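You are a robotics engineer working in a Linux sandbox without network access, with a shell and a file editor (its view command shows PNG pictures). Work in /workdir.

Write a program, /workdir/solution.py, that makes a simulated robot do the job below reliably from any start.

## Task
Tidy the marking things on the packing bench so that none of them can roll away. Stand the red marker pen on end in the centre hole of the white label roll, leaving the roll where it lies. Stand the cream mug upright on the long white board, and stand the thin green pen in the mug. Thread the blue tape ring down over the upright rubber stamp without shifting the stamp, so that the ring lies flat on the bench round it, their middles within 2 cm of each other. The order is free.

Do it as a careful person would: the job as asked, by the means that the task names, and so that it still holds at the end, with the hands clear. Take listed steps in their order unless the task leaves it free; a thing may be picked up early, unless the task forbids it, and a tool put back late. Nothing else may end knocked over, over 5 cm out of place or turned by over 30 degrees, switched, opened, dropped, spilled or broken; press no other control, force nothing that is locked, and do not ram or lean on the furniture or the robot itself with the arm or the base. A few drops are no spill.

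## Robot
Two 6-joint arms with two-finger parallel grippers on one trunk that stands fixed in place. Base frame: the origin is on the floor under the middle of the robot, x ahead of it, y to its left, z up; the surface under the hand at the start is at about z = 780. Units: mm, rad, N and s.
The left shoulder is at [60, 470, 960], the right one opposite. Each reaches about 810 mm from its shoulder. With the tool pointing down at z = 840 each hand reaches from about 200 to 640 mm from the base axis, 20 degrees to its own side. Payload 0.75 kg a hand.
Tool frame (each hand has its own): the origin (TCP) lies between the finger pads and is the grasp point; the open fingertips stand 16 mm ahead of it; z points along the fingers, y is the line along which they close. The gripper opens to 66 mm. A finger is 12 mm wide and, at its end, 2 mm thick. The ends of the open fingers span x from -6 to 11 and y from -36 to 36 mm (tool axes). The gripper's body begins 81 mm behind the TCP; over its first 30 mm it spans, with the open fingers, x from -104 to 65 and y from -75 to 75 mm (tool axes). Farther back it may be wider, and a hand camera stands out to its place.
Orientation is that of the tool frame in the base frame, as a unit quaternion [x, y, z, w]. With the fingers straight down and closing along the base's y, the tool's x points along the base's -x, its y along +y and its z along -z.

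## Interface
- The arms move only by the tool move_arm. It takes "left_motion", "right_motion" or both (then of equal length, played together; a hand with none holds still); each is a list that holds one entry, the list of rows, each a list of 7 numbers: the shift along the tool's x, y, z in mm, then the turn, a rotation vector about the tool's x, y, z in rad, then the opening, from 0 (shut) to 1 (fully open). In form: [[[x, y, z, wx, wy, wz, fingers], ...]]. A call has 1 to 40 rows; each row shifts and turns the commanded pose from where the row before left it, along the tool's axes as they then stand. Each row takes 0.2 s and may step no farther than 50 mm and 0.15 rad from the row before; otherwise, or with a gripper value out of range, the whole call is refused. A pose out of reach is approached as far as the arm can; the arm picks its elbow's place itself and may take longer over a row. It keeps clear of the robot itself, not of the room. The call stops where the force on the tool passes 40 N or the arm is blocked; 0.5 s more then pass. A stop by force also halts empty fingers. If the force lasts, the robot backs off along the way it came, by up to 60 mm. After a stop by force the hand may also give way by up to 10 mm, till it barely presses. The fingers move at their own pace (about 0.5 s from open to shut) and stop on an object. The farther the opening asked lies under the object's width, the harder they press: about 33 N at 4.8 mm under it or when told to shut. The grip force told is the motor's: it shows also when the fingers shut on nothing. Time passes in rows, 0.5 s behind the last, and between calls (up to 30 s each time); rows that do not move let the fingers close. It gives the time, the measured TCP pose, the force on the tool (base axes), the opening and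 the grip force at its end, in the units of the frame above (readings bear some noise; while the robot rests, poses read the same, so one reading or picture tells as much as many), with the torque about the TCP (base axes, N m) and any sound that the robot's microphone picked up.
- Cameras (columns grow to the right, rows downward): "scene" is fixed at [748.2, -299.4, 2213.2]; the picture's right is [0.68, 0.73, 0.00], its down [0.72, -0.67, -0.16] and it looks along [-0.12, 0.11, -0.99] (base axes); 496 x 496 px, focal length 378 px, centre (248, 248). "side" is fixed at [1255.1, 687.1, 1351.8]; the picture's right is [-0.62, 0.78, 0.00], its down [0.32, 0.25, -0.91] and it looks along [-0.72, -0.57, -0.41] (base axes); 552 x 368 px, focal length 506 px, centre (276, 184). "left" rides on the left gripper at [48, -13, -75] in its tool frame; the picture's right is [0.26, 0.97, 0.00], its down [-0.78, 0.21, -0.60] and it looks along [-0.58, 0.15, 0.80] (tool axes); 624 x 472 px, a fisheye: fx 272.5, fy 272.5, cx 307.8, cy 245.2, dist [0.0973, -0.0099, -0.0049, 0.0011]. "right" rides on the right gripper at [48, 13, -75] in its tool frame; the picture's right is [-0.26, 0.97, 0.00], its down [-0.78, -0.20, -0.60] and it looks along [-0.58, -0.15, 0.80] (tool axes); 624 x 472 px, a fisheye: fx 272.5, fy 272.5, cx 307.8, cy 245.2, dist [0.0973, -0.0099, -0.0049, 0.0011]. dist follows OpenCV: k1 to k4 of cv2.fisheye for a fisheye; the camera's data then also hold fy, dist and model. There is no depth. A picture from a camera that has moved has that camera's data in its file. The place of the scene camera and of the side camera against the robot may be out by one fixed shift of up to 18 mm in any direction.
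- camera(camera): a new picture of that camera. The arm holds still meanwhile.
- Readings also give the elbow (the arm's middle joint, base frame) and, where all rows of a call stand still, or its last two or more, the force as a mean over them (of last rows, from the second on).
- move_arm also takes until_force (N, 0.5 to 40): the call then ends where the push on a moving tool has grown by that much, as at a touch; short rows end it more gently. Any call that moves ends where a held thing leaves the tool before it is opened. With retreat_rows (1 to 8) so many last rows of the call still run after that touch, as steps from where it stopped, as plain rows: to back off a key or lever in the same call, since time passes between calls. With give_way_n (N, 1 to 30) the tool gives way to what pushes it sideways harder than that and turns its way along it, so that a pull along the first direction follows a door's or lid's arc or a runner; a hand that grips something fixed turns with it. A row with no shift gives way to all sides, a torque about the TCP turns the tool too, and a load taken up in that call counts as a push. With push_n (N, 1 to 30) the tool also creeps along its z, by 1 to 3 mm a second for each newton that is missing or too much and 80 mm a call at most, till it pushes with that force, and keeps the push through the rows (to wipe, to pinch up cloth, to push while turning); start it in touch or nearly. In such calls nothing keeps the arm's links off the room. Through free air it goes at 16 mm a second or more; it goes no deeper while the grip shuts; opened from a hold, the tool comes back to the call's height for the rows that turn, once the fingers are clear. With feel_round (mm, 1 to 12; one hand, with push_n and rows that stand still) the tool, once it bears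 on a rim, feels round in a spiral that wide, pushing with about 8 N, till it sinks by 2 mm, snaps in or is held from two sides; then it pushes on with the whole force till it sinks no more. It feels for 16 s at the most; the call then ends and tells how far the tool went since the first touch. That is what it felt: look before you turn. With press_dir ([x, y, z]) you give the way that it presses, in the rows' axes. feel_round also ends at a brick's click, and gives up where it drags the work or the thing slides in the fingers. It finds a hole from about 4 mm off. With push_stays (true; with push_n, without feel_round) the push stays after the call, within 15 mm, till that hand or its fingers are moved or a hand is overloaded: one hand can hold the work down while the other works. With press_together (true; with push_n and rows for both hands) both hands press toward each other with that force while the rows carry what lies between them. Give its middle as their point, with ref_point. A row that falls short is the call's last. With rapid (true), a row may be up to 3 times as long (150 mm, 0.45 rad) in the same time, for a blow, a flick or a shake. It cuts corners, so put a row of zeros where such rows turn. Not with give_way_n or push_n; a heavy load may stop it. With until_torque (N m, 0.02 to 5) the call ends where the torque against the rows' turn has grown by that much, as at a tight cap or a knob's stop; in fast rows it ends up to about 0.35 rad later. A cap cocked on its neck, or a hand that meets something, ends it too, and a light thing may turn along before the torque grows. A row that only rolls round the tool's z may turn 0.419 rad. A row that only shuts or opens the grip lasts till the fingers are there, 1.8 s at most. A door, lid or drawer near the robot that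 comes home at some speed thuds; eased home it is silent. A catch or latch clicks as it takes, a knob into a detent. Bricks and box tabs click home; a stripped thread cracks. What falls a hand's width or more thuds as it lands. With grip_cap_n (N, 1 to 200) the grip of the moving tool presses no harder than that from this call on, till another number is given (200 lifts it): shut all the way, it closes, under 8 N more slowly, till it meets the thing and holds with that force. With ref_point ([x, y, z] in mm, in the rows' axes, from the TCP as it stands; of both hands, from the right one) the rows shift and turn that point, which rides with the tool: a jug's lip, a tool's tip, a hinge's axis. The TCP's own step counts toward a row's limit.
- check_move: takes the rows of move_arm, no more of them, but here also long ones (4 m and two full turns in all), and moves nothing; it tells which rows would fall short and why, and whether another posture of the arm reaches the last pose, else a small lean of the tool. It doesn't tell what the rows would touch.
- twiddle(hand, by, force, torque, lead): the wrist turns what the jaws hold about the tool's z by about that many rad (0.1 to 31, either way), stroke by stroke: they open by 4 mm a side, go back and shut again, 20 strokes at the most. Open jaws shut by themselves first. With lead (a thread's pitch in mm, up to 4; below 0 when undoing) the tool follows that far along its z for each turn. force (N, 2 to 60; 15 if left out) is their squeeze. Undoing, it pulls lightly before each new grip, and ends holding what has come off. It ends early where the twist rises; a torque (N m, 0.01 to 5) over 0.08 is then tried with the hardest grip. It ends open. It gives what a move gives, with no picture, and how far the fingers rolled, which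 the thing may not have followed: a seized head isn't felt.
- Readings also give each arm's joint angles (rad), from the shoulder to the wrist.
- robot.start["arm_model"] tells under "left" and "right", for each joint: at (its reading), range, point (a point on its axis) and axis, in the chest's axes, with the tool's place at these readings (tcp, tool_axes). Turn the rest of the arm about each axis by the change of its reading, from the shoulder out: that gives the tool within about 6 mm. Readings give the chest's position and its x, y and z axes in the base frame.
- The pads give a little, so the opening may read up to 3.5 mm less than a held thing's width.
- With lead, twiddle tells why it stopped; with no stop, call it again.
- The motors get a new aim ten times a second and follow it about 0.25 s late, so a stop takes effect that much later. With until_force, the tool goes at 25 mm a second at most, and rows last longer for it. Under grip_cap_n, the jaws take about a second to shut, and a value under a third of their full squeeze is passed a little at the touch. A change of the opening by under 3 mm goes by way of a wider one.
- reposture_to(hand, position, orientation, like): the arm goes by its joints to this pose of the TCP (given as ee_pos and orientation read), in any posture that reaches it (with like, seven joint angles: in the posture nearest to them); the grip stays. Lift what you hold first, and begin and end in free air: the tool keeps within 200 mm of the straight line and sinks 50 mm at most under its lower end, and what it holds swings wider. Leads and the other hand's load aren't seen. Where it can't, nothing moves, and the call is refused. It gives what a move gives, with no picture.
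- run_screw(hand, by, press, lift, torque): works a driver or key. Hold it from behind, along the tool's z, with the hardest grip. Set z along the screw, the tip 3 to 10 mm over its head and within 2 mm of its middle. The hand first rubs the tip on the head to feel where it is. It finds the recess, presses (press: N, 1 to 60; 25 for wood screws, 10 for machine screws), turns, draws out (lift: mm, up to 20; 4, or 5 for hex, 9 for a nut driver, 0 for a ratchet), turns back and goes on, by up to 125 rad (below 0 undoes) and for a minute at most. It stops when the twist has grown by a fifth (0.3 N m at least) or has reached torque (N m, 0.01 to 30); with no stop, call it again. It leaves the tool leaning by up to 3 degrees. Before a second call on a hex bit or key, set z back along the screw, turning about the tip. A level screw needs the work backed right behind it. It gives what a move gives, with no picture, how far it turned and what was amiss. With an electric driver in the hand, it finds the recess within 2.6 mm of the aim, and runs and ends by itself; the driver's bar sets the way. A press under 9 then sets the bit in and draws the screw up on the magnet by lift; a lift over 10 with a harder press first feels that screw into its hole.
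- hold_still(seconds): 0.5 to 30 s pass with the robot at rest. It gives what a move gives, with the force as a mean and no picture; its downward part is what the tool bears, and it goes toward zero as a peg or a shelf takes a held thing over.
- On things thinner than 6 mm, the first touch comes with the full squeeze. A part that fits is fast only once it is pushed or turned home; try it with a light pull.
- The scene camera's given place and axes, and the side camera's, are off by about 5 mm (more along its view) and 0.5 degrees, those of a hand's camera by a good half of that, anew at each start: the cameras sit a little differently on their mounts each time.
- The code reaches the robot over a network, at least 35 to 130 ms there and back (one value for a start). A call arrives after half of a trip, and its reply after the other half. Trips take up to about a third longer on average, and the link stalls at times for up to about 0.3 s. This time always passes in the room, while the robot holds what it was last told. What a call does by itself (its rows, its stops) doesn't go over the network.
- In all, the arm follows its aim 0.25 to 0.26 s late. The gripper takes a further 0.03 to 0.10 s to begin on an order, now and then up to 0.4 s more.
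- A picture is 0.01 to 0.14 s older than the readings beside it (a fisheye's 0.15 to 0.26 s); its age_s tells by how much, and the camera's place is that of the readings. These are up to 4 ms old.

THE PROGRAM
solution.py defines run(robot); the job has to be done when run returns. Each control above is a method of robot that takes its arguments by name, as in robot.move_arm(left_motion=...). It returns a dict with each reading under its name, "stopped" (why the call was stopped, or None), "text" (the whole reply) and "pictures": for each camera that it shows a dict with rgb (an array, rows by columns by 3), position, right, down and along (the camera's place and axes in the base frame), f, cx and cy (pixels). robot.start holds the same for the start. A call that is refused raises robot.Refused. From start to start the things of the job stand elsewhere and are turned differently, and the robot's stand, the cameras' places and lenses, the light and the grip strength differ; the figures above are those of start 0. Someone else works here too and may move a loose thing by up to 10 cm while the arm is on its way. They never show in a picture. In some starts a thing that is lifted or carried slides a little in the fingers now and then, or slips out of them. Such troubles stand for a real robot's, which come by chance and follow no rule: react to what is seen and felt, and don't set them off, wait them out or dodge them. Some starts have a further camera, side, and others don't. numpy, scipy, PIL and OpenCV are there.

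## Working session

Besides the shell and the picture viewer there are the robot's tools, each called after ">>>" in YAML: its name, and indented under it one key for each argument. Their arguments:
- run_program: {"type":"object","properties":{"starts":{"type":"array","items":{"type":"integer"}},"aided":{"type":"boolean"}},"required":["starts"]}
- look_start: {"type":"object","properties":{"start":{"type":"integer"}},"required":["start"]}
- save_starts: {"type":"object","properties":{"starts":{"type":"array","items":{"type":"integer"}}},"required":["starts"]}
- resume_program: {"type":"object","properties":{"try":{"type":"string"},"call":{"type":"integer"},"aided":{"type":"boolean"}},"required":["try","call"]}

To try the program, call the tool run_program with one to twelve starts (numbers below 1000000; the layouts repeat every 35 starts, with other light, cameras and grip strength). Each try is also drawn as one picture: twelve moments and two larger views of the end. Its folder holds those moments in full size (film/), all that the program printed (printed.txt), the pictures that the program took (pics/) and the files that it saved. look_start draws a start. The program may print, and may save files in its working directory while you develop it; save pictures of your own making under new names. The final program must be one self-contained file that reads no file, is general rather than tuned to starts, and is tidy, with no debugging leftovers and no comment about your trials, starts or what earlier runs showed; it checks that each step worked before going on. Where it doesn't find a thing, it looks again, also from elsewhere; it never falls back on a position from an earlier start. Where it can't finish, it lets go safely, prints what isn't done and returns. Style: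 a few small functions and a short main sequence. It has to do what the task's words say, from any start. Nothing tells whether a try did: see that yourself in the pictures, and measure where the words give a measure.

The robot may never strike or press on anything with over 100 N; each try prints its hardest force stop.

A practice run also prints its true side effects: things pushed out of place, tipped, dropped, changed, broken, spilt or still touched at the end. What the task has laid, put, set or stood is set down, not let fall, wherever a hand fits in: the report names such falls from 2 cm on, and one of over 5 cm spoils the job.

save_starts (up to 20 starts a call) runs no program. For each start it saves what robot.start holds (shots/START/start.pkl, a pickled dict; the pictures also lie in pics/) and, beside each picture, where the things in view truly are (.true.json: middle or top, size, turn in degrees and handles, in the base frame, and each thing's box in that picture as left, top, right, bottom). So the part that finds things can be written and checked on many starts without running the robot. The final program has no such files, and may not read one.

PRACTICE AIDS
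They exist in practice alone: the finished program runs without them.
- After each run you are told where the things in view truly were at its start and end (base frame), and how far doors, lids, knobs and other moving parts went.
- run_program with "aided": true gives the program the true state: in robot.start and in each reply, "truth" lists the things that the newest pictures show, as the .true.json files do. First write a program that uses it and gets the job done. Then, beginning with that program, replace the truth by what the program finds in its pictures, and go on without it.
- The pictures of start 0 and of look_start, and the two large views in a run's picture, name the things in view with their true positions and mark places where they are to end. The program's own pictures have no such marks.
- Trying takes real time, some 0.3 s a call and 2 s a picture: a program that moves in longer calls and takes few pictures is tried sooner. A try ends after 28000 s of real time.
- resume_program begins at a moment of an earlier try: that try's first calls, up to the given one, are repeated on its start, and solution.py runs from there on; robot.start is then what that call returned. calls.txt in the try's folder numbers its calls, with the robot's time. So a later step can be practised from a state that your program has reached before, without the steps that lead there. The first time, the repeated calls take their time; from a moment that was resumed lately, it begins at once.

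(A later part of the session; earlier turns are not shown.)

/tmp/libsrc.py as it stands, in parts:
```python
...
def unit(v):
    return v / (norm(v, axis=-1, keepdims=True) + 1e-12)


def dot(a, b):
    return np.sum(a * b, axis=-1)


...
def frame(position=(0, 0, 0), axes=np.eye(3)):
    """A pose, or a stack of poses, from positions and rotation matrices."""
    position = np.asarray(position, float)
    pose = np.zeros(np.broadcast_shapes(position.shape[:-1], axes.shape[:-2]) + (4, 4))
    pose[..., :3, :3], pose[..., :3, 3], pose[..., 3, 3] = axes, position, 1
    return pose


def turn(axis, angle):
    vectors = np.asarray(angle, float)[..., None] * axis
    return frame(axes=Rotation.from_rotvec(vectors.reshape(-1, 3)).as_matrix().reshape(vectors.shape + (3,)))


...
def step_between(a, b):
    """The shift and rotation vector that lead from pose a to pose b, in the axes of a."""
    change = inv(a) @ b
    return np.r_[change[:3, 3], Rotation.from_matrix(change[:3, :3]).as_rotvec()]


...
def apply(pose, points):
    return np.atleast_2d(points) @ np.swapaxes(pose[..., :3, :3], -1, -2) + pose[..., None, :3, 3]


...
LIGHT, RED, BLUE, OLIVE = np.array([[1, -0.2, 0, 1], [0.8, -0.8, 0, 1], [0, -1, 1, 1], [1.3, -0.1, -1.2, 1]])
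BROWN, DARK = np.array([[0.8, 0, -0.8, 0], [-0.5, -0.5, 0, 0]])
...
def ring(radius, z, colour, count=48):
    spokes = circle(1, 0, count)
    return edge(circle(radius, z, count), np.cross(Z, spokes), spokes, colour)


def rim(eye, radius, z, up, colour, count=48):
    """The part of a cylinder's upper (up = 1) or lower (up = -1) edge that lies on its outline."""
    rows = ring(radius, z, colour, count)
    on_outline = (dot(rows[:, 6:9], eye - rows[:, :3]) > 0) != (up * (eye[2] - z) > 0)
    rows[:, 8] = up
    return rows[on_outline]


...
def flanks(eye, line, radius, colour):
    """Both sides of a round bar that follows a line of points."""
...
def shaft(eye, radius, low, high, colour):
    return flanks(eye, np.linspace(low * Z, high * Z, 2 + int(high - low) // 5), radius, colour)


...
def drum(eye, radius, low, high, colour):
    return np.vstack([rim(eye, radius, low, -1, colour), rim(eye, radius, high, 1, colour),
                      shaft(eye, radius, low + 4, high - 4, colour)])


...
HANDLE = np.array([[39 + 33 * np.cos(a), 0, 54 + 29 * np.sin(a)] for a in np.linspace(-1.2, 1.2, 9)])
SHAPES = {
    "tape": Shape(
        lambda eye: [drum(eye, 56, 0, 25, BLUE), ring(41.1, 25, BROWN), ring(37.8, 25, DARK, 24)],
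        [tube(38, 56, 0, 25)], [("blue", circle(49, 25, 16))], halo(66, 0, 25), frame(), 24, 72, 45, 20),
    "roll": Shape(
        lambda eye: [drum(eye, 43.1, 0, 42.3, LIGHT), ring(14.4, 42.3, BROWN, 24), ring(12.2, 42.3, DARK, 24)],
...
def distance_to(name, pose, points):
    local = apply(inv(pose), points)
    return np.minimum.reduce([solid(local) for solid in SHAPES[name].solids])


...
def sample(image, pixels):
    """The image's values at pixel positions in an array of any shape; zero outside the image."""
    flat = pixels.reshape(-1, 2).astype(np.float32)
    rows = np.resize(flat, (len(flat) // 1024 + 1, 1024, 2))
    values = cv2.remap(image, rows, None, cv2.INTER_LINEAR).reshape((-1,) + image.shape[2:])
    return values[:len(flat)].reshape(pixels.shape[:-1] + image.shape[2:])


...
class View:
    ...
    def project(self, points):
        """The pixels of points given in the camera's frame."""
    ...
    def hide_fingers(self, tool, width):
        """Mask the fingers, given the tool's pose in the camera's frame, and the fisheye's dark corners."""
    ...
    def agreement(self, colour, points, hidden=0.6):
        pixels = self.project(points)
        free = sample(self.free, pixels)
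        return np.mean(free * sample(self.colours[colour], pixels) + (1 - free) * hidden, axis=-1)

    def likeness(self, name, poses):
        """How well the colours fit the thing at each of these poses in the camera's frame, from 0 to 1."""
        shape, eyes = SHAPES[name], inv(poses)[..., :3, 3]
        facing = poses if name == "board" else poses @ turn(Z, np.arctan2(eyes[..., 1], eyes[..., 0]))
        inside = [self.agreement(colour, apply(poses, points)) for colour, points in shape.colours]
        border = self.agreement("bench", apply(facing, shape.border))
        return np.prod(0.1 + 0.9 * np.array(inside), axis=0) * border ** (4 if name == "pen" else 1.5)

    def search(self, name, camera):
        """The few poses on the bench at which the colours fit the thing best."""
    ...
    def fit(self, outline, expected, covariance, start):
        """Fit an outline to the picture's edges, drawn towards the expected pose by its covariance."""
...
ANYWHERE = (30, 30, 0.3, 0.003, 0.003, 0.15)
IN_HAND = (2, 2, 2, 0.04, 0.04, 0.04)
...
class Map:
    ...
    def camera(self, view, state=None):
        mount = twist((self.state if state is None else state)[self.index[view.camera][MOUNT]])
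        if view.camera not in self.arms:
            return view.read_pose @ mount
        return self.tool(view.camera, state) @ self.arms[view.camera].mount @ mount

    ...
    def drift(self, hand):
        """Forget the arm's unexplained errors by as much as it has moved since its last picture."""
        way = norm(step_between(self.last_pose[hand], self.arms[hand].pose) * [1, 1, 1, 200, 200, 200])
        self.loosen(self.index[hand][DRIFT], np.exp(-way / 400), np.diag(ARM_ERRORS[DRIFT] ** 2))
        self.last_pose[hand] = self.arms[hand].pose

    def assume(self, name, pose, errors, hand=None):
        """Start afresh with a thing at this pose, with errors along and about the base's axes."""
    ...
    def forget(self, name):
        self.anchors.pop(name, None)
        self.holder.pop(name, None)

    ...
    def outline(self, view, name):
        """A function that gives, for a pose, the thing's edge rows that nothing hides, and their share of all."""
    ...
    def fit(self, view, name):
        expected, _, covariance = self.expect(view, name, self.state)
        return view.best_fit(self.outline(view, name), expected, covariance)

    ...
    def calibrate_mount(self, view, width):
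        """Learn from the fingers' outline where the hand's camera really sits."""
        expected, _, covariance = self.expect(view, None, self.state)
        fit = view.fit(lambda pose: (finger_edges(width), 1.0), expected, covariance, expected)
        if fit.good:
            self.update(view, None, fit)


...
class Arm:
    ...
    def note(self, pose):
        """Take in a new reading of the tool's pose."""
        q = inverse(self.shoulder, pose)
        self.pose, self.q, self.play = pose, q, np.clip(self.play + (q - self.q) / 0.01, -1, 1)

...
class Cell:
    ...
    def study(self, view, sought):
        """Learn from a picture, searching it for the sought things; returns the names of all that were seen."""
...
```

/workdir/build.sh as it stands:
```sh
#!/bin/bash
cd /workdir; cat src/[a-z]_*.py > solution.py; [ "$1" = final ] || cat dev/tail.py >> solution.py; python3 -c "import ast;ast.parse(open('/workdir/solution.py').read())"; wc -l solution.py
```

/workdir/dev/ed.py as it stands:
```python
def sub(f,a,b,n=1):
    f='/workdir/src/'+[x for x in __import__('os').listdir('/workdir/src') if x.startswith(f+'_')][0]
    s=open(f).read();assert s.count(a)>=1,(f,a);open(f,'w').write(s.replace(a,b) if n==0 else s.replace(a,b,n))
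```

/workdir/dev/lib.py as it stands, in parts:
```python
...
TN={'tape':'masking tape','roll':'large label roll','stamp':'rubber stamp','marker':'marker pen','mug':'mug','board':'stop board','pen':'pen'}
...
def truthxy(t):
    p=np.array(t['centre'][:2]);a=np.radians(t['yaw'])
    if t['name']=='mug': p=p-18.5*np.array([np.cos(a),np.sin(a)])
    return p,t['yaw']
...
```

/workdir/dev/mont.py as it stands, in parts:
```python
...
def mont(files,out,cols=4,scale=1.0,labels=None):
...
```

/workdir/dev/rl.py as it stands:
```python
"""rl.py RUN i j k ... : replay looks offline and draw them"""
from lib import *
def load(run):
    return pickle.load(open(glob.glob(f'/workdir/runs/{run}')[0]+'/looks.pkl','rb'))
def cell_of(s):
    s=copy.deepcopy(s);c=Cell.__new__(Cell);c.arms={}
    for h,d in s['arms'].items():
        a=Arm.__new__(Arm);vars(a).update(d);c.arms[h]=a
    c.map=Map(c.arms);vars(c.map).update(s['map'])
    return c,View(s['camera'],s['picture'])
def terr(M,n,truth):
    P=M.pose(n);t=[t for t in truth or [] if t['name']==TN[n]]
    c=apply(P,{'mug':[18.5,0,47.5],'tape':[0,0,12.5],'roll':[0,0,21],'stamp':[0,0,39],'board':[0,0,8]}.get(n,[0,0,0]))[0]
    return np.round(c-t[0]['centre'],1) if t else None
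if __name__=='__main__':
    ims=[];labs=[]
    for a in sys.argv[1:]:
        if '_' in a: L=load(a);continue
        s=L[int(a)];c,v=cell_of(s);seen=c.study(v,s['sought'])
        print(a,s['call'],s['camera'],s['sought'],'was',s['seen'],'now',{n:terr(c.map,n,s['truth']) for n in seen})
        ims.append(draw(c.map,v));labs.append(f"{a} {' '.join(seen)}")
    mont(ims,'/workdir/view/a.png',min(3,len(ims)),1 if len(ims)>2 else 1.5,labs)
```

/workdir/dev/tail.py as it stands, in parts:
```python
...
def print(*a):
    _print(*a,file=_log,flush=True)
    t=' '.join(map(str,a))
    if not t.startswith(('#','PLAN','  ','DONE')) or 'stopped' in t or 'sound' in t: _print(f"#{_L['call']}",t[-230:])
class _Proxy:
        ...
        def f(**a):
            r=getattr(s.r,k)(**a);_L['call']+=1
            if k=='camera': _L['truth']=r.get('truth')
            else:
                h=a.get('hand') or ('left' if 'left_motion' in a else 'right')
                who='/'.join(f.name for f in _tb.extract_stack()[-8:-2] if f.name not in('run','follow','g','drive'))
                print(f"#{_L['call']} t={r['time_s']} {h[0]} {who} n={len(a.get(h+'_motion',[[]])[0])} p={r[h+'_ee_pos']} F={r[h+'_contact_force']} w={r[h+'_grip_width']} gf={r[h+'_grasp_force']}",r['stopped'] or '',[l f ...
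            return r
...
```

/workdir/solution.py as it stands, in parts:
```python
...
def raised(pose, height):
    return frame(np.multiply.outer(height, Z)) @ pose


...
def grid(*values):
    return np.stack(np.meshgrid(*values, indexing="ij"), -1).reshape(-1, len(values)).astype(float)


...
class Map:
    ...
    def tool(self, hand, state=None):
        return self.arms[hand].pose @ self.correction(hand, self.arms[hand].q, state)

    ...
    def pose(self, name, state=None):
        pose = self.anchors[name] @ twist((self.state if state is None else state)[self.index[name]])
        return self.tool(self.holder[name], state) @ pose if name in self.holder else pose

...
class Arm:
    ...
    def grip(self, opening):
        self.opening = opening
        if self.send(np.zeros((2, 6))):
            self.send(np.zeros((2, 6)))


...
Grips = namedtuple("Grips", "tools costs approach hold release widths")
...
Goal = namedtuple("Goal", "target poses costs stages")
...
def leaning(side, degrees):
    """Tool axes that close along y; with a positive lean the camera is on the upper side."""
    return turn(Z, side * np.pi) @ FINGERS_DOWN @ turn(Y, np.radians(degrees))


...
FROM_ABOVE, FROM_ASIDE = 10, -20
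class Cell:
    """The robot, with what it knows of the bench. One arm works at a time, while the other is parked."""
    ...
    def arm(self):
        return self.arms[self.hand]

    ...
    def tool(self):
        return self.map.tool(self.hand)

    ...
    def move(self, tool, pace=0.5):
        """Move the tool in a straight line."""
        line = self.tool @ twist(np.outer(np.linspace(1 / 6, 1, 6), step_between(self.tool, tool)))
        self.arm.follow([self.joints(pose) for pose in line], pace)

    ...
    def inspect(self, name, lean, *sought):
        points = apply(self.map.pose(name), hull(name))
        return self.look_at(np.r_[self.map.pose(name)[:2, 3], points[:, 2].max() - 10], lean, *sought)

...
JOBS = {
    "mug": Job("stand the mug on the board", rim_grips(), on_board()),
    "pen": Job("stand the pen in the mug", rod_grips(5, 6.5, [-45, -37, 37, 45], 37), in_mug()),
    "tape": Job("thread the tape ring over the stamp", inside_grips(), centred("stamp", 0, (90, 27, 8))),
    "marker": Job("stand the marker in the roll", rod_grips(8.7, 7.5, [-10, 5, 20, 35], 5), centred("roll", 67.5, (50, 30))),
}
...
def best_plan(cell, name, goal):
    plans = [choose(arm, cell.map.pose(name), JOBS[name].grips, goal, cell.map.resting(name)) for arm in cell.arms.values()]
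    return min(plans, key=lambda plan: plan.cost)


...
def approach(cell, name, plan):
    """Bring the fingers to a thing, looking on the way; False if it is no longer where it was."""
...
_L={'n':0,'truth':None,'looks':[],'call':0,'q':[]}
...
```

View /workdir/view/a.png

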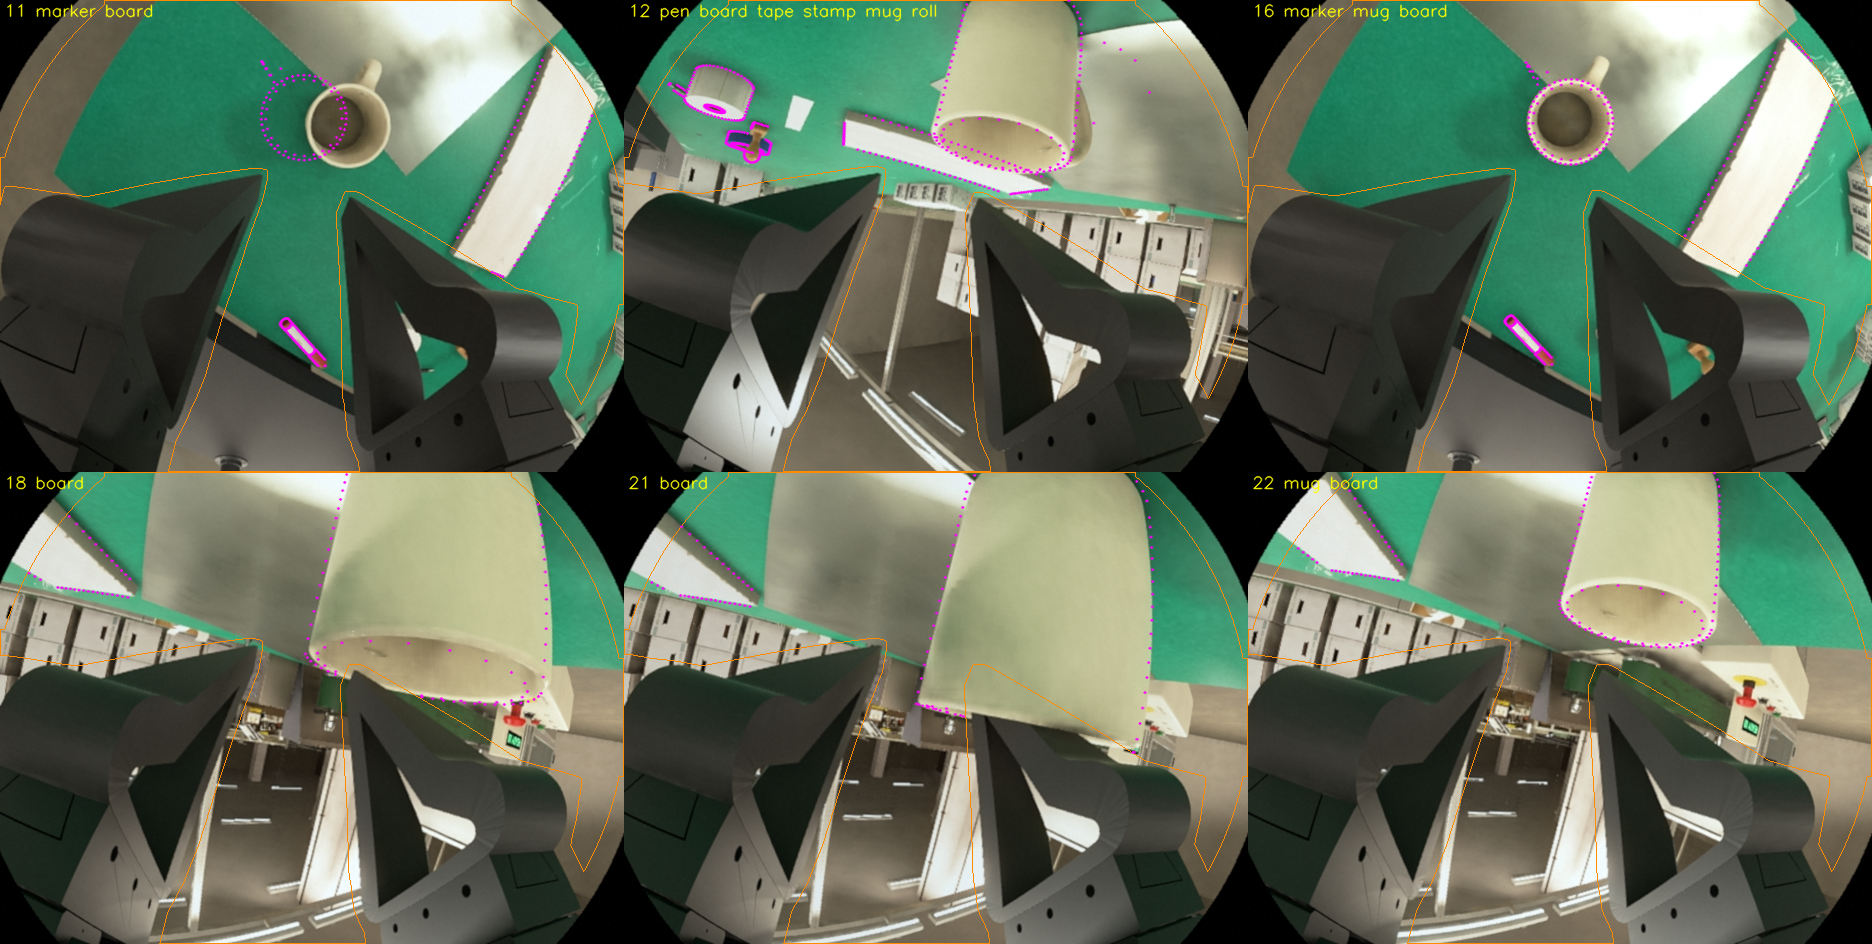

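```bash
cd /workdir/dev && cat > dbg.py <<'E'
"""dbg.py RUN i name: show the search's candidates"""
from rl import *
L=load(sys.argv[1]);n=sys.argv[2];ims=[]
for i in sys.argv[3:]:
    s=L[int(i)];c,v=cell_of(s);c.map.forget(n);c.study(v,[]);M=c.map
    t=[t for t in s['truth'] or [] if t['name']==TN[n]]
    if t:
        p,y=truthxy(t[0]);P=frame([*p,780])@turn(Z,np.radians(y))@SHAPES[n].rest;T=inv(M.camera(v))@P
        sh=SHAPES[n];e=inv(T)[:3,3]
        print(i,'true',p,y,'like',v.likeness(n,T),[v.agreement(cc,apply(T,pp)) for cc,pp in sh.colours],v.agreement('bench',apply(T@turn(Z,np.arctan2(e[1],e[0])),sh.border)))
    for P in v.search(n,M.camera(v)):
        tr=copy.deepcopy(M);tr.assume(n,P,ANYWHERE);f=tr.fit(v,n);W=M.camera(v)@f.pose
        print('  cand',P[:3,3],np.degrees(np.arctan2(P[1,0],P[0,0])).round(),'->',W[:3,3],np.degrees(np.arctan2(W[1,0],W[0,0])).round(),f.quality.round(2),f.good,v.likeness(n,f.pose).round(2))
    ims+=[v.picture['rgb'][...,::-1].copy(),(np.dstack([v.colours[k] for k in (SHAPES[n].colours[-1][0],'bench',SHAPES[n].colours[0][0])])*255).astype('u1')]
mont(ims,'/workdir/view/a.png',2,1,['']*len(ims))
E
python3 dbg.py 009_start0 mug 11 16; python3 dbg.py 008_start10 mug 12 13 15
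```

```text
11 true [524.62 380.67] 20.0 like 0.4306644 [np.float32(0.9629309), np.float32(1.0)] 0.5833333
  cand [594. 116. 780.] -20.0 -> [591.06 115.53 779.69] -17.0 0.11 False 0.63
  cand [622. 124. 780.] -10.0 -> [595.09  97.48 779.85] -10.0 0.13 False 0.34
  cand [698. 144. 780.] 140.0 -> [712.97 165.61 779.68] 140.0 0.18 False 0.39
16 true [532.31 372.59] 17.0 like 0.27359056 [np.float32(1.0), np.float32(1.0)] 0.42143837
  cand [606. 120. 780.] 60.0 -> [561.97 222.43 779.09] 57.0 0.2 False 0.01
  cand [780.   199.18 780.  ] 170.0 -> [779.51 202.92 779.96] 173.0 0.12 False 0.54
  cand [612.   119.18 780.  ] -110.0 -> [707.63 153.88 779.63] -110.0 0.13 False 0.42
12 true [448.27 401.11] 171.0 like 0.2527249 [np.float32(0.9111111), np.float32(0.90000004)] 0.45000002
  cand [390. 720. 780.] -115.0 -> [384.92 736.45 780.5 ] -115.0 0.45 False 0.26
  cand [434. 400. 780.] 40.0 -> [452.07 399.51 780.5 ] 39.0 0.81 True 0.27
  cand [432.   712.82 780.  ] -60.0 -> [428.07 734.56 780.45] -75.0 0.27 False 0.28
13 true [448.27 401.11] 171.0 like 0.87764156 [np.float32(1.0), np.float32(1.0)] 0.9166667
  cand [448.   399.18 780.  ] 170.0 -> [450.24 400.34 783.72] 172.0 0.88 True 0.88
  cand [408.    72.82 780.  ] 80.0 -> [426.43  81.99 779.97] 96.0 0.38 False 0.18
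  cand [442. 116. 780.] -50.0 -> [406.63  76.89 780.23] -50.0 0.32 False 0.23
15 true [448.27 401.11] 171.0 like 0.86580426 [np.float32(0.97520417), np.float32(1.0)] 0.92217684
  cand [450. 400. 780.] 170.0 -> [451.67 399.73 781.36] 172.0 0.89 True 0.88
  cand [406.  92. 780.] 10.0 -> [405.87  76.39 780.  ] 13.0 0.37 False 0.45
  cand [400.    72.82 780.  ] 60.0 -> [430.99  57.76 780.26] 73.0 0.43 False 0.08
```

```bash
cd /workdir && ./build.sh && cat >> solution.py <<'E'

def _run(robot):
    cell=Cell(robot);cell.inspect('mug',FROM_ABOVE,'mug')
    odd=cell.map.pose('mug')[0,3]>420;P0=cell.map.pose('mug')[:2,3]
    for ln,dx,dz in ([(45,-3,-2),(45,-3,-6),(45,-8,2),(45,2,-4),(50,-3,2),(50,-3,-3),(30,-3,0),(0,-3,0)] if odd else [(55,-3,2),(55,-3,-3),(55,-8,2),(55,1,-4),(60,-3,-2),(60,-7,2),(70,-5,-2),(55,-7,-3)]):
        bearing, side = grid(np.arange(60, 301, 20), [0, 1]).T
        tools = turn(Z, np.radians(bearing - 90)) @ frame([0, 36, 95]) @ leaning(side, 0*side-ln) @ frame([dx, 0, dz])
        JOBS['mug']=JOBS['mug']._replace(grips=Grips(tools,((bearing - 180) / 100) ** 2,36,0,32,(2.5,16)))
        P=cell.map.pose('mug');home=frame([*P0,780])@turn(Z,np.arctan2(P[1,0],P[0,0]))
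        G=Goal(None,home[None],np.zeros(1),(25,))
        plan=best_plan(cell,'mug',G)
        if plan.grip is None or not approach(cell,'mug',plan): print('no');continue
        cell.arm.grip(0);w=[cell.arm.width];T=cell.tool;tl=[]
        def tr():
            robot.camera(camera='left');t=[t for t in _L['truth'] if t['name']=='mug'][0];tl.append((t['tilt'],t['foot_top_z'][0],round(cell.tool[2,3]-t['centre'][2]+47.5)));w.append(cell.arm.width)
        tr()
        cell.move(raised(T,25),.4);tr();T=home@plan.grip
        for k in range(2): cell.move(frame([40,0,25])@T,.7);cell.move(frame([0,0,25])@T,.7)
        tr()
        print('EXP',ln,dx,dz,plan.grip[:3,3].round(),w,tl)
        cell.move(T,.3);cell.arm.grip(32);cell.move(raised(T,70))
        cell.map.assume('mug',home,(10,10,.3,.003,.003,.15));cell.inspect('mug',FROM_ABOVE,'mug')
E
```

```text
1181 solution.py
```

>>> run_program:
  starts: [10,12]
  aided: true

```text
start 10: the program ran to its end; ended at 203 s after 125 calls; force stops 0; side effects: none; picture: runs/010_start10/film.png
truly, at the start (base frame, mm): marker pen middle [295.0, 184.0, 789.0], turned -141.0 degrees; large label roll middle [403.0, 70.0, 801.0], turned -92.0 degrees; mug middle [421.0, 394.0, 827.0], turned -150.0 degrees; stop board middle [701.0, 106.0, 788.0], turned -161.0 degrees; pen middle [274.0, 26.0, 785.0], turned -61.0 degrees; masking tape middle [450.0, -197.0, 792.0], turned 94.0 degrees; packing bench top top [550.0, -390.0, 780.0], turned -90.0 degrees; rubber stamp middle [400.0, -59.0, 819.0], turned -90.0 degrees; backing paper strip middle [485.0, 50.0, 780.0], its own corners [[457.0, 132.0, 780.0], [484.0, -36.0, 781.0], [513.0, -32.0, 781.0], [487.0, 136.0, 780.0]], 100% lying open
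truly, at the end (base frame, mm): marker pen middle [295.0, 184.0, 789.0], turned -141.0 degrees; large label roll middle [403.0, 70.0, 801.0], turned -92.0 degrees; mug middle [438.0, 380.0, 827.0], turned -108.0 degrees; stop board middle [701.0, 106.0, 788.0], turned -161.0 degrees; pen middle [274.0, 26.0, 785.0], turned -61.0 degrees; masking tape middle [450.0, -197.0, 792.0], turned 94.0 degrees; packing bench top top [550.0, -390.0, 780.0], turned -90.0 degrees; backing paper strip middle [485.0, 50.0, 780.0], its own corners [[457.0, 132.0, 780.0], [484.0, -36.0, 781.0], [513.0, -32.0, 781.0], [487.0, 136.0, 780.0]], 100% lying open
#18 EXP 45 -3 -2 [-36.   1.  99.] [4.7, 4.7, 4.7, 4.7] [(2, 779.0, 99), (2, 794.0, 100), (2, 802.0, 102)]
#38 EXP 45 -3 -6 [-35.  10. 101.] [5.1, 5.1, 5.5, 5.5] [(1, 780.0, 102), (1, 797.0, 102), (2, 803.0, 103)]
#58 EXP 45 -8 2 [-31.  19.  99.] [4.3, 4.3, 3.9, 3.9] [(3, 779.0, 98), (1, 797.0, 100), (2, 801.0, 102)]
#70 no
#77 no
#85 no
#100 EXP 30 -3 0 [-26.  25.  96.] [5.5, 5.5, 5.5, 5.5] [(0, 780.0, 95), (1, 799.0, 94), (2, 804.0, 96)]
#120 EXP 0 -3 0 [-36.   3.  95.] [5.1, 5.1, 5.1, 5.1] [(1, 779.0, 94), (2, 795.0, 94), (2, 804.0, 95)]
picks None

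start 12: the program ran to its end; ended at 276 s after 166 calls; force stops 0; side effects: none; picture: runs/010_start12/film.png
truly, at the start (base frame, mm): marker pen middle [282.0, 205.0, 789.0], turned -73.0 degrees; large label roll middle [443.0, 42.0, 801.0], turned 105.0 degrees; mug middle [406.0, 376.0, 827.0], turned 75.0 degrees; stop board middle [719.0, 196.0, 789.0], turned -90.0 degrees; pen middle [310.0, -82.0, 785.0], turned 1.0 degrees; masking tape middle [398.0, -379.0, 792.0], turned -107.0 degrees; packing bench top top [600.0, -440.0, 780.0], turned -90.0 degrees; rubber stamp middle [460.0, -92.0, 819.0], turned -90.0 degrees; backing paper strip middle [535.0, 0.0, 780.0], its own corners [[507.0, 82.0, 780.0], [534.0, -86.0, 781.0], [563.0, -82.0, 781.0], [537.0, 86.0, 780.0]], 100% lying open
truly, at the end (base frame, mm): marker pen middle [282.0, 205.0, 789.0], turned -73.0 degrees; large label roll middle [443.0, 42.0, 801.0], turned 105.0 degrees; mug middle [424.0, 364.0, 827.0], turned 34.0 degrees; stop board middle [719.0, 196.0, 789.0], turned -90.0 degrees; pen middle [310.0, -82.0, 785.0], turned 1.0 degrees; masking tape middle [398.0, -379.0, 792.0], turned -107.0 degrees; packing bench top top [600.0, -440.0, 780.0], turned -90.0 degrees
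#18 EXP 55 -3 2 [-25. -26.  96.] [6.4, 6.4, 5.3, 5.2] [(2, 779.0, 95), (3, 795.0, 96), (3, 803.0, 96)]
#39 EXP 55 -3 -3 [-28. -23.  99.] [4.8, 4.8, 4.8, 4.8] [(1, 780.0, 100), (1, 798.0, 97), (1, 807.0, 99)]
#59 EXP 55 -8 2 [-13. -34. 100.] [5.3, 5.3, 5.1, 5.1] [(3, 779.0, 99), (1, 797.0, 99), (1, 807.0, 99)]
#80 EXP 55 1 -4 [-15.  33.  96.] [5.1, 5.1, 5.1, 5.1] [(1, 780.0, 99), (1, 796.0, 100), (3, 797.0, 101)]
#100 EXP 60 -3 -2 [-18. -31.  99.] [5.6, 5.6, 5.5, 5.5] [(2, 779.0, 97), (1, 797.0, 98), (2, 805.0, 99)]
#120 EXP 60 -7 2 [-13. -34. 100.] [4.9, 4.9, 4.8, 4.8] [(3, 779.0, 100), (1, 796.0, 101), (2, 803.0, 102)]
#140 EXP 70 -5 -2 [-27.  23. 100.] [5.9, 5.9, 3.6, 3.6] [(1, 780.0, 101), (6, 784.0, 109), (6, 791.0, 109)]
#161 EXP 55 -7 -3 [-29.  22. 102.] [4.5, 4.5, 4.7, 4.5] [(1, 780.0, 101), (3, 794.0, 103), (1, 803.0, 103)]
picks None
```

```bash
cd /workdir && python3 dev/log.py 010_start10 60 92 | cut -c1-170; python3 dev/log.py 010_start12 | grep LOOK | cut -c1-110
```

```text
#60 l _run_module_as_main/_run_code/<module>/_run/grip p[488,413,896] F[5,3,4] w=32.0 
#61 l _run/move p[486,411,963] F[-2,-1,-9] w=32.0  miss [-0.6 0.5 -2.3]
#62 l _run/insp/travel p[411,368,1058] F[2,0,-8] w=32.0 
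#63 LOOK15 left ['mug'] f0.98 mug q0.9 [-0.8 1.7 0.7] tilt 0/0|board q0.99 [6.8 -0.6 -0.4] tilt 0/0
PLAN left None 0.15 lean -45 [0.18 0.22 2.19 -1.24 0.7 2.03] grip [-35. 8. 96.] -> [465. 428. 876.] -45 [0.2 0.21 2.2 -1.23 0.72 2.05] 0.0s
PLAN none right None 0.0s
#64 l _run/approach/travel p[461,445,965] F[4,1,4] w=35.9 
#65 LOOK16 left [] f0.98 mug q0.94 [-0.6 2.1 0.9] tilt 0/0|board q1.0 [6.6 -0.8 -0.5] tilt 0/0
#66 l _run/approach/move p[480,424,921] F[3,1,6] w=35.9  miss [-1.2 1.3 0.6]
#67 LOOK17 left [] f1.0 mug q0.8 [-0.5 2.3 0.9] tilt 0/0|board q0.92 [6.5 -0.9 -0.5] tilt 1/0 
#68 l _run/approach/move p[483,423,887] F[4,3,5] w=35.9  miss [0.3 -0.8 -1.1]
#69 LOOK18 left [] f0.97 board q0.84 [6.5 -0.9 -0.5] tilt 1/0 
#70 l _run/approach/move p[478,422,957] F[-2,-2,-10] w=35.9  miss [-3.9 0.8 -4.3]
no
PLAN left None 0.11 lean -50 [0.19 0.24 2.21 -1.41 0.74 2.19] grip [-33. 16. 96.] -> [470. 422. 876.] -50 [0.21 0.24 2.23 -1.4 0.75 2.2] 0.0s
PLAN none right None 0.0s
#71 l _run/approach/travel p[464,447,962] F[14,4,-3] w=35.9 
#72 LOOK19 left [] f1.0 mug q0.93 [-0.7 2.5 1.] tilt 0/0|board q0.86 [6.9 -0.8 -0.5] tilt 1/0 
#73 l _run/approach/move p[486,419,920] F[-13,-1,3] w=35.9  miss [-3.2 -1.3 -2.9]
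#74 LOOK20 left [] f1.0 mug q0.68 [-0.9 2.7 1.1] tilt 0/0|board q0.82 [6.7 -0.8 -0.5] tilt 1/0 
#75 l _run/approach/move p[492,420,890] F[4,2,6] w=35.9  miss [3.4 -0.9 2.5]
#76 LOOK21 left [] f1.0 
#77 l _run/approach/move p[484,421,958] F[-2,-2,-9] w=35.9  miss [-2.9 1.9 -3.]
no
PLAN left None 0.1 lean -50 [0.2 0.23 2.22 -1.4 0.75 2.18] grip [-34. 12. 99.] -> [467. 425. 879.] -50 [0.22 0.22 2.23 -1.39 0.75 2.19] 0.0s
PLAN none right None 0.0s
#78 l _run/approach/travel p[463,450,965] F[15,3,-3] w=35.9 
#79 LOOK22 left [] f1.0 mug q0.89 [-1. 2.8 1.1] tilt 0/0|board q0.96 [7. -0.9 -0.6] tilt 1/0 
#80 l _run/approach/move p[482,424,921] F[-11,0,2] w=35.9  miss [-3.6 1.3 -3.]
#81 LOOK23 left [] f1.0 mug q0.72 [-1. 2.9 1.2] tilt 0/0|board q0.84 [7. -0.9 -0.6] tilt 1/0 
#82 l approach/settle/move p[486,424,924] F[1,1,-5] w=35.9  miss [0. 1.6 -1.]
#83 l _run/approach/move p[489,424,896] F[3,3,5] w=35.9  miss [2. -0.1 4.]
#84 LOOK24 left [] f1.0 board q0.83 [7. -1. -0.6] tilt 1/0 
#85 l _run/approach/move p[484,421,961] F[-2,-2,-10] w=35.9  miss [-1. -0.6 -3.7]
no
PLAN left None 0.16 lean -30 [0.08 0.3 1.92 -0.68 0.88 1.7] grip [-26. 25. 96.] -> [475. 412. 876.] -30 [0.09 0.28 1.94 -0.67 0.88 1.71] 0.0s
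PLAN none right None 0.0s
#86 l _run/approach/travel p[479,428,967] F[-14,-3,-4] w=35.9 
#87 LOOK25 left [] f1.0 mug q0.91 [-1. 2.8 1.3] tilt 0/0|board q0.99 [6.9 -1. -0.6] tilt 1/0
#88 l _run/approach/move p[487,401,921] F[4,2,6] w=35.9  miss [-0. -1.3 3.]
#89 LOOK26 left [] f0.98 mug q0.89 [-0.8 2.7 1.4] tilt 0/0|board q0.98 [7. -1.1 -0.6] tilt 1/0 
#90 l _run/approach/move p[490,402,884] F[4,1,5] w=35.9  miss [0.7 -0.6 -2.5]
#91 LOOK27 left [] f1.0 mug q0.86 [-0.8 2.6 1.4] tilt 1/0|board q0.99 [7.1 -1.1 -0.7] tilt 1/0 
#92 l _run_module_as_main/_run_code/<module>/_run/grip p[489,402,883] F[5,0,5] w=5.5 
#0 LOOK0 scene ['tape', 'roll', 'stamp', 'marker', 'mug', 'board', 'pen'] fNone mug q0.95 [-9. 2.8 0.5] tilt 0
#0 LOOK1 left ['tape', 'roll', 'stamp', 'marker', 'mug', 'board', 'pen'] f1.0 mug q0.97 [-0. -4.7 0.7] tilt 0/
#0 LOOK2 right ['tape', 'roll', 'stamp', 'marker', 'mug', 'board', 'pen'] f0.92 mug q0.98 [1.9 -1.9 0.7] tilt 
#3 LOOK3 left ['mug'] f1.0 mug q0.94 [6.4 -3.5 0.8] tilt 0/0|board q1.0 [7.4 -8.5 -1.] tilt 0/1 
#5 LOOK4 left [] fNone mug q0.89 [5.4 -3.8 0.9] tilt 0/0|board q1.0 [7.4 -7.9 -1.1] tilt 0/1 
#7 LOOK5 left [] f0.58 mug q0.84 [3.6 -3. 0.9] tilt 0/0|board q1.0 [5.8 -6.7 -1.1] tilt 0/1 
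#9 LOOK6 left [] fNone mug q0.78 [3.8 -2.7 0.9] tilt 0/0|board q0.96 [6.3 -6.7 -1.1] tilt 0/1 
#23 LOOK7 left ['mug'] f0.88 mug q0.94 [-0.1 -1.2 0.7] tilt 0/0 
#25 LOOK8 left [] fNone mug q0.91 [0.9 -2.4 0.7] tilt 0/0|board q1.0 [5.1 -6.4 -1.2] tilt 0/1 
#27 LOOK9 left [] fNone mug q0.8 [0.5 -2.2 0.7] tilt 0/0|board q1.0 [5. -6.1 -1.2] tilt 0/1 
#30 LOOK10 left [] fNone mug q0.77 [0.6 -1.9 0.7] tilt 0/0|board q0.97 [5.6 -6.4 -1.2] tilt 0/1 
#44 LOOK11 left ['mug'] f0.92 mug q0.94 [3.8 -1.7 0.7] tilt 0/0 
#46 LOOK12 left [] fNone mug q0.87 [4.5 -2.7 0.7] tilt 0/0|board q1.0 [5.1 -6.1 -1.2] tilt 0/1 
#48 LOOK13 left [] fNone mug q0.79 [4.4 -2.9 0.7] tilt 0/0|board q1.0 [5. -6. -1.2] tilt 0/1 
#50 LOOK14 left [] f0.6 mug q0.76 [4.5 -2.5 0.7] tilt 0/0|board q1.0 [5.3 -6.3 -1.2] tilt 0/1 
#64 LOOK15 left ['mug'] f0.88 mug q0.94 [3.2 -2.5 0.6] tilt 0/0 
#66 LOOK16 left [] f0.88 mug q0.81 [3.1 -0.8 0.9] tilt 0/0|board q0.9 [3.5 -5.7 -1.3] tilt 0/1
#68 LOOK17 left [] f0.92 mug q0.73 [3.2 -0.3 1.] tilt 0/0|board q0.82 [3.6 -5.5 -1.3] tilt 0/1
#71 LOOK18 left [] f0.72 mug q0.78 [3.4 -0.6 1.1] tilt 0/0
#85 LOOK19 left ['mug'] f0.87 mug q0.93 [1.5 -2.7 0.7] tilt 0/0|board q1.0 [4.2 -5. -1.4] tilt 0/1 
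#87 LOOK20 left [] f0.58 mug q0.85 [2.2 -3. 0.6] tilt 0/0|board q0.98 [4.4 -5.1 -1.4] tilt 0/1 
#89 LOOK21 left [] fNone mug q0.7 [2.2 -3.1 0.7] tilt 0/0|board q0.99 [4.3 -5. -1.4] tilt 0/1 
#91 LOOK22 left [] fNone mug q0.82 [2.2 -2.8 0.7] tilt 0/0|board q0.97 [4.4 -5.1 -1.5] tilt 0/1 
#105 LOOK23 left ['mug'] f0.88 mug q0.96 [2. -2.3 0.6] tilt 0/0 
#107 LOOK24 left [] fNone mug q0.87 [2.2 -3.2 0.6] tilt 0/0|board q0.98 [4.4 -5. -1.5] tilt 0/1 
#109 LOOK25 left [] fNone mug q0.76 [2. -3.4 0.6] tilt 0/0|board q0.97 [4.4 -5. -1.5] tilt 0/1 
#111 LOOK26 left [] fNone mug q0.73 [2.1 -3.1 0.7] tilt 0/0|board q0.92 [4.4 -5. -1.5] tilt 0/1 
#125 LOOK27 left ['mug'] f0.87 mug q0.97 [1.4 -2. 0.6] tilt 0/0 
#127 LOOK28 left [] f0.97 mug q0.72 [3.1 -2. 0.7] tilt 0/0|board q0.76 [4.1 -5.1 -1.6] tilt 0/1
#129 LOOK29 left [] f0.97 mug q0.71 [3.1 -1.2 0.8] tilt 0/0
#131 LOOK30 left [] f0.65 mug q0.83 [3.3 -0.9 0.9] tilt 0/0
#145 LOOK31 left ['mug'] f0.87 mug q0.96 [1.9 -3.2 0.7] tilt 0/0|board q1.0 [4.8 -4.6 -1.6] tilt 0/1 
#147 LOOK32 left [] f0.98 mug q0.77 [2.5 -1.8 0.8] tilt 0/0|board q0.91 [4.9 -4.5 -1.6] tilt 0/1
#149 LOOK33 left [] f0.92 mug q0.72 [2.6 -1.4 0.9] tilt 0/0|board q0.81 [4.9 -4.5 -1.6] tilt 0/1
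#152 LOOK34 left [] f0.97 mug q0.71 [3.1 -1.5 1.] tilt 0/0|board q0.61 [5. -4.4 -1.6] tilt 0/1
#166 LOOK35 left ['mug'] f0.95 mug q0.91 [0.7 -3.1 0.7] tilt 0/0|board q1.0 [5.3 -4. -1.7] tilt 0/1 
```

```bash
cd /workdir && python3 dev/rl.py 010_start10 18 20 21 010_start12 28 29 34 >/dev/null
```

```text
(no output)
```

View /workdir/view/a.png

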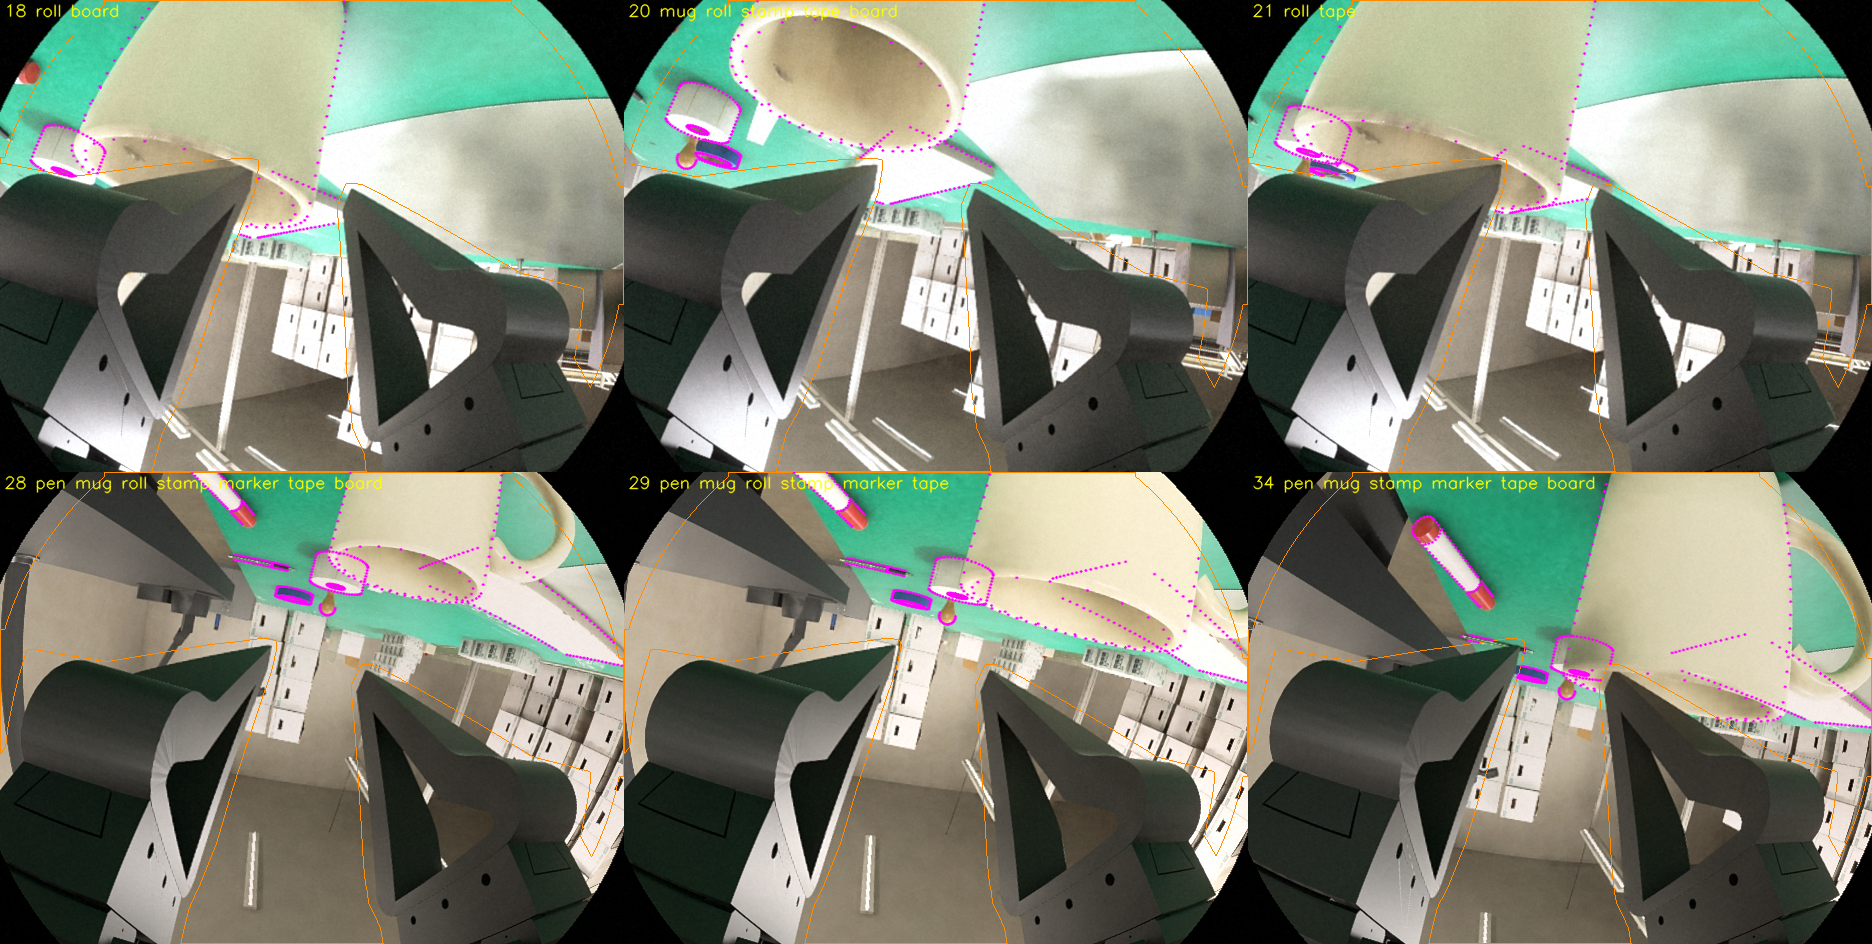

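```bash
cd /workdir && cp -r src src_v2 && cd dev && cat > rq.py <<'E'
"""rq.py name RUN... : quality of tracking one thing in all hand looks"""
from rl import *
n=sys.argv[1]
for r in sys.argv[2:]:
    o=[]
    for i,s in enumerate(load(r)):
        if s['camera']=='scene' or n not in s['map']['anchors']: continue
        c,v=cell_of(s);M=c.map;a=c.arms[v.camera];a.note(v.read_pose@inv(a.mount));M.drift(v.camera);M.calibrate_mount(v,a.width);v.hide_fingers(inv(M.camera(v))@M.tool(v.camera),a.width)
        if n in M.holder: M.assume(n,M.pose(n),IN_HAND,M.holder[n])
        f=M.fit(v,n)
        if f.information is not None and norm(f.pose[:3,3])<float(os.environ.get('D',350)): o.append(f"{i}:{f.quality*100:.0f}"+('' if f.good else '!'))
    print(r,' '.join(o))
E
timeout 500 python3 rq.py mug 010_start10 010_start12 009_start0 007_start2 007_start9
cat > /tmp/e.py <<'E'
from ed import sub
sub('b','''def rim(eye, radius, z, up, colour, count=48):
    """The part of a cylinder's upper (up = 1) or lower (up = -1) edge that lies on its outline."""
    rows = ring(radius, z, colour, count)
    on_outline = (dot(rows[:, 6:9], eye - rows[:, :3]) > 0) != (up * (eye[2] - z) > 0)
    rows[:, 8] = up
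    return rows[on_outline]
''','''def rim(eye, radius, z, up, colour, count=48, rounding=0.0):
    """The part of a cylinder's upper (up = 1) or lower (up = -1) edge that lies on its outline."""
    rows = ring(radius, z, colour, count)
    on_outline = (dot(rows[:, 6:9], eye - rows[:, :3]) > 0) != (up * (eye[2] - z) > 0)
    rows[:, 8] = up
    normals = unit(np.cross(rows[:, 3:6], eye - rows[:, :3]))
    rows[:, :3] += rounding * (normals * np.sign(dot(normals, rows[:, 6:9]))[:, None] - rows[:, 6:9])
    return rows[on_outline]
''')
sub('b','''        lambda eye: [drum(eye, 39, 4, 94, LIGHT), ring(35, 94, DARK, 24), flanks(eye, HANDLE, 5.5, LIGHT)],''',
'''        lambda eye: [rim(eye, 39, 0, -1, LIGHT, rounding=4), shaft(eye, 39, 8, 90, LIGHT), rim(eye, 39, 95, 1, LIGHT, rounding=1.8),
                     ring(35, 94, DARK, 24 * (eye[2] > 180)), flanks(eye, HANDLE, 5.5, LIGHT)],''')
sub('c','''        hits, change = found & (np.abs(offsets - slopes @ step) < 0.9 + 0.2 * scale), step_between(expected, pose)
''','''        hits = found & (np.abs(offsets - slopes @ step) < 0.9 + 0.25 * norm(slopes[:, :3], axis=1))
        change = step_between(expected, pose)
''')
sub('d','''            lengths = np.linspace(3, np.minimum(norm(points, axis=1), 200), 60).T
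            rays = points[:, None] - unit(points)[:, None] * lengths[..., None]
            visible = (sample(view.free, view.project(points)) > 0.99) & (distance_to(name, pose, rays).min(axis=1) > -1)
            for other, other_pose in others.items():
                if other != "board" and norm(other_pose[:3, 3] - pose[:3, 3]) < 220:
                    visible &= distance_to(other, other_pose, rays).min(axis=1) > 1
''','''            visible = sample(view.free, view.project(points)) > 0.99
            for other, place in {**things, name: pose}.items():
                near = visible & (norm(np.cross(unit(points), place[:3, 3]), axis=1) < 120)
                depths = np.clip(norm(place[:3, 3]) + np.arange(-105, 80, 3), 0, norm(points[near], axis=1)[:, None] - 3)
                gaps = distance_to(other, place, unit(points[near])[:, None] * depths[..., None]).min(axis=1)
                visible[near] = gaps > (-1 if other == name else 1)
''')
sub('d','''        others = {other: inv(self.camera(view)) @ self.pose(other) for other in self.anchors if other != name}''','''        things = {other: inv(self.camera(view)) @ self.pose(other) for other in self.anchors if other != "board"}''')
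E
PYTHONPATH=. python3 /tmp/e.py; timeout 500 python3 rq.py mug 010_start10 010_start12 009_start0 007_start2 007_start9
```

```text
010_start10 3:96 4:87 5:79 6:78 8:88 9:79 10:82 12:92 13:84 14:67 16:93 17:81 18:50! 19:93 20:69 21:62! 22:88 23:70 24:59! 25:91 26:87 27:86 29:89 30:77 31:80
010_start12 3:94 4:89 5:84 6:78 8:91 9:80 10:77 12:87 13:79 14:76 16:81 17:73 18:76 20:85 21:70 22:82 24:87 25:76 26:73 28:71 29:71 30:89 32:76 33:74 34:72
009_start0 3:97 4:86 5:76 6:80 7:90 8:85 9:86 10:93 12:77 13:80 14:84 15:73 17:83 18:61! 19:80 20:67 21:62! 22:77 23:63 24:47! 25:72 26:79 27:87 28:97
007_start2 3:95 4:81 5:77 6:89 7:71 8:79
007_start9 3:71 4:79 5:78 6:84 7:64! 10:69 11:72 12:93 13:60! 14:41!
010_start10 3:98 4:91 5:90 6:94 8:90 9:87 10:99 12:90 13:92 14:87 16:93 17:82 18:64! 19:92 20:72 21:75 22:92 23:73 24:77 25:93 26:91 27:95 28:93 29:92 30:79 31:88
010_start12 3:94 4:90 5:90 6:94 8:92 9:92 10:97 12:91 13:94 14:89 16:96 17:94 18:84 20:93 21:92 22:97 24:93 25:96 26:91 28:85 29:90 30:89 32:82 33:91 34:97
009_start0 3:99 4:88 5:92 6:97 7:90 8:89 9:94 10:94 12:81 13:74 14:80 15:92 17:77 18:79 19:81 20:75 21:72 22:78 23:76 24:65 25:75 26:95 27:96 28:98
007_start2 3:93 4:100 5:100 6:100 7:75 8:84
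007_start9 3:71 4:95 5:99 6:95 7:67 10:90 11:98 12:98 13:65! 14:51!
```

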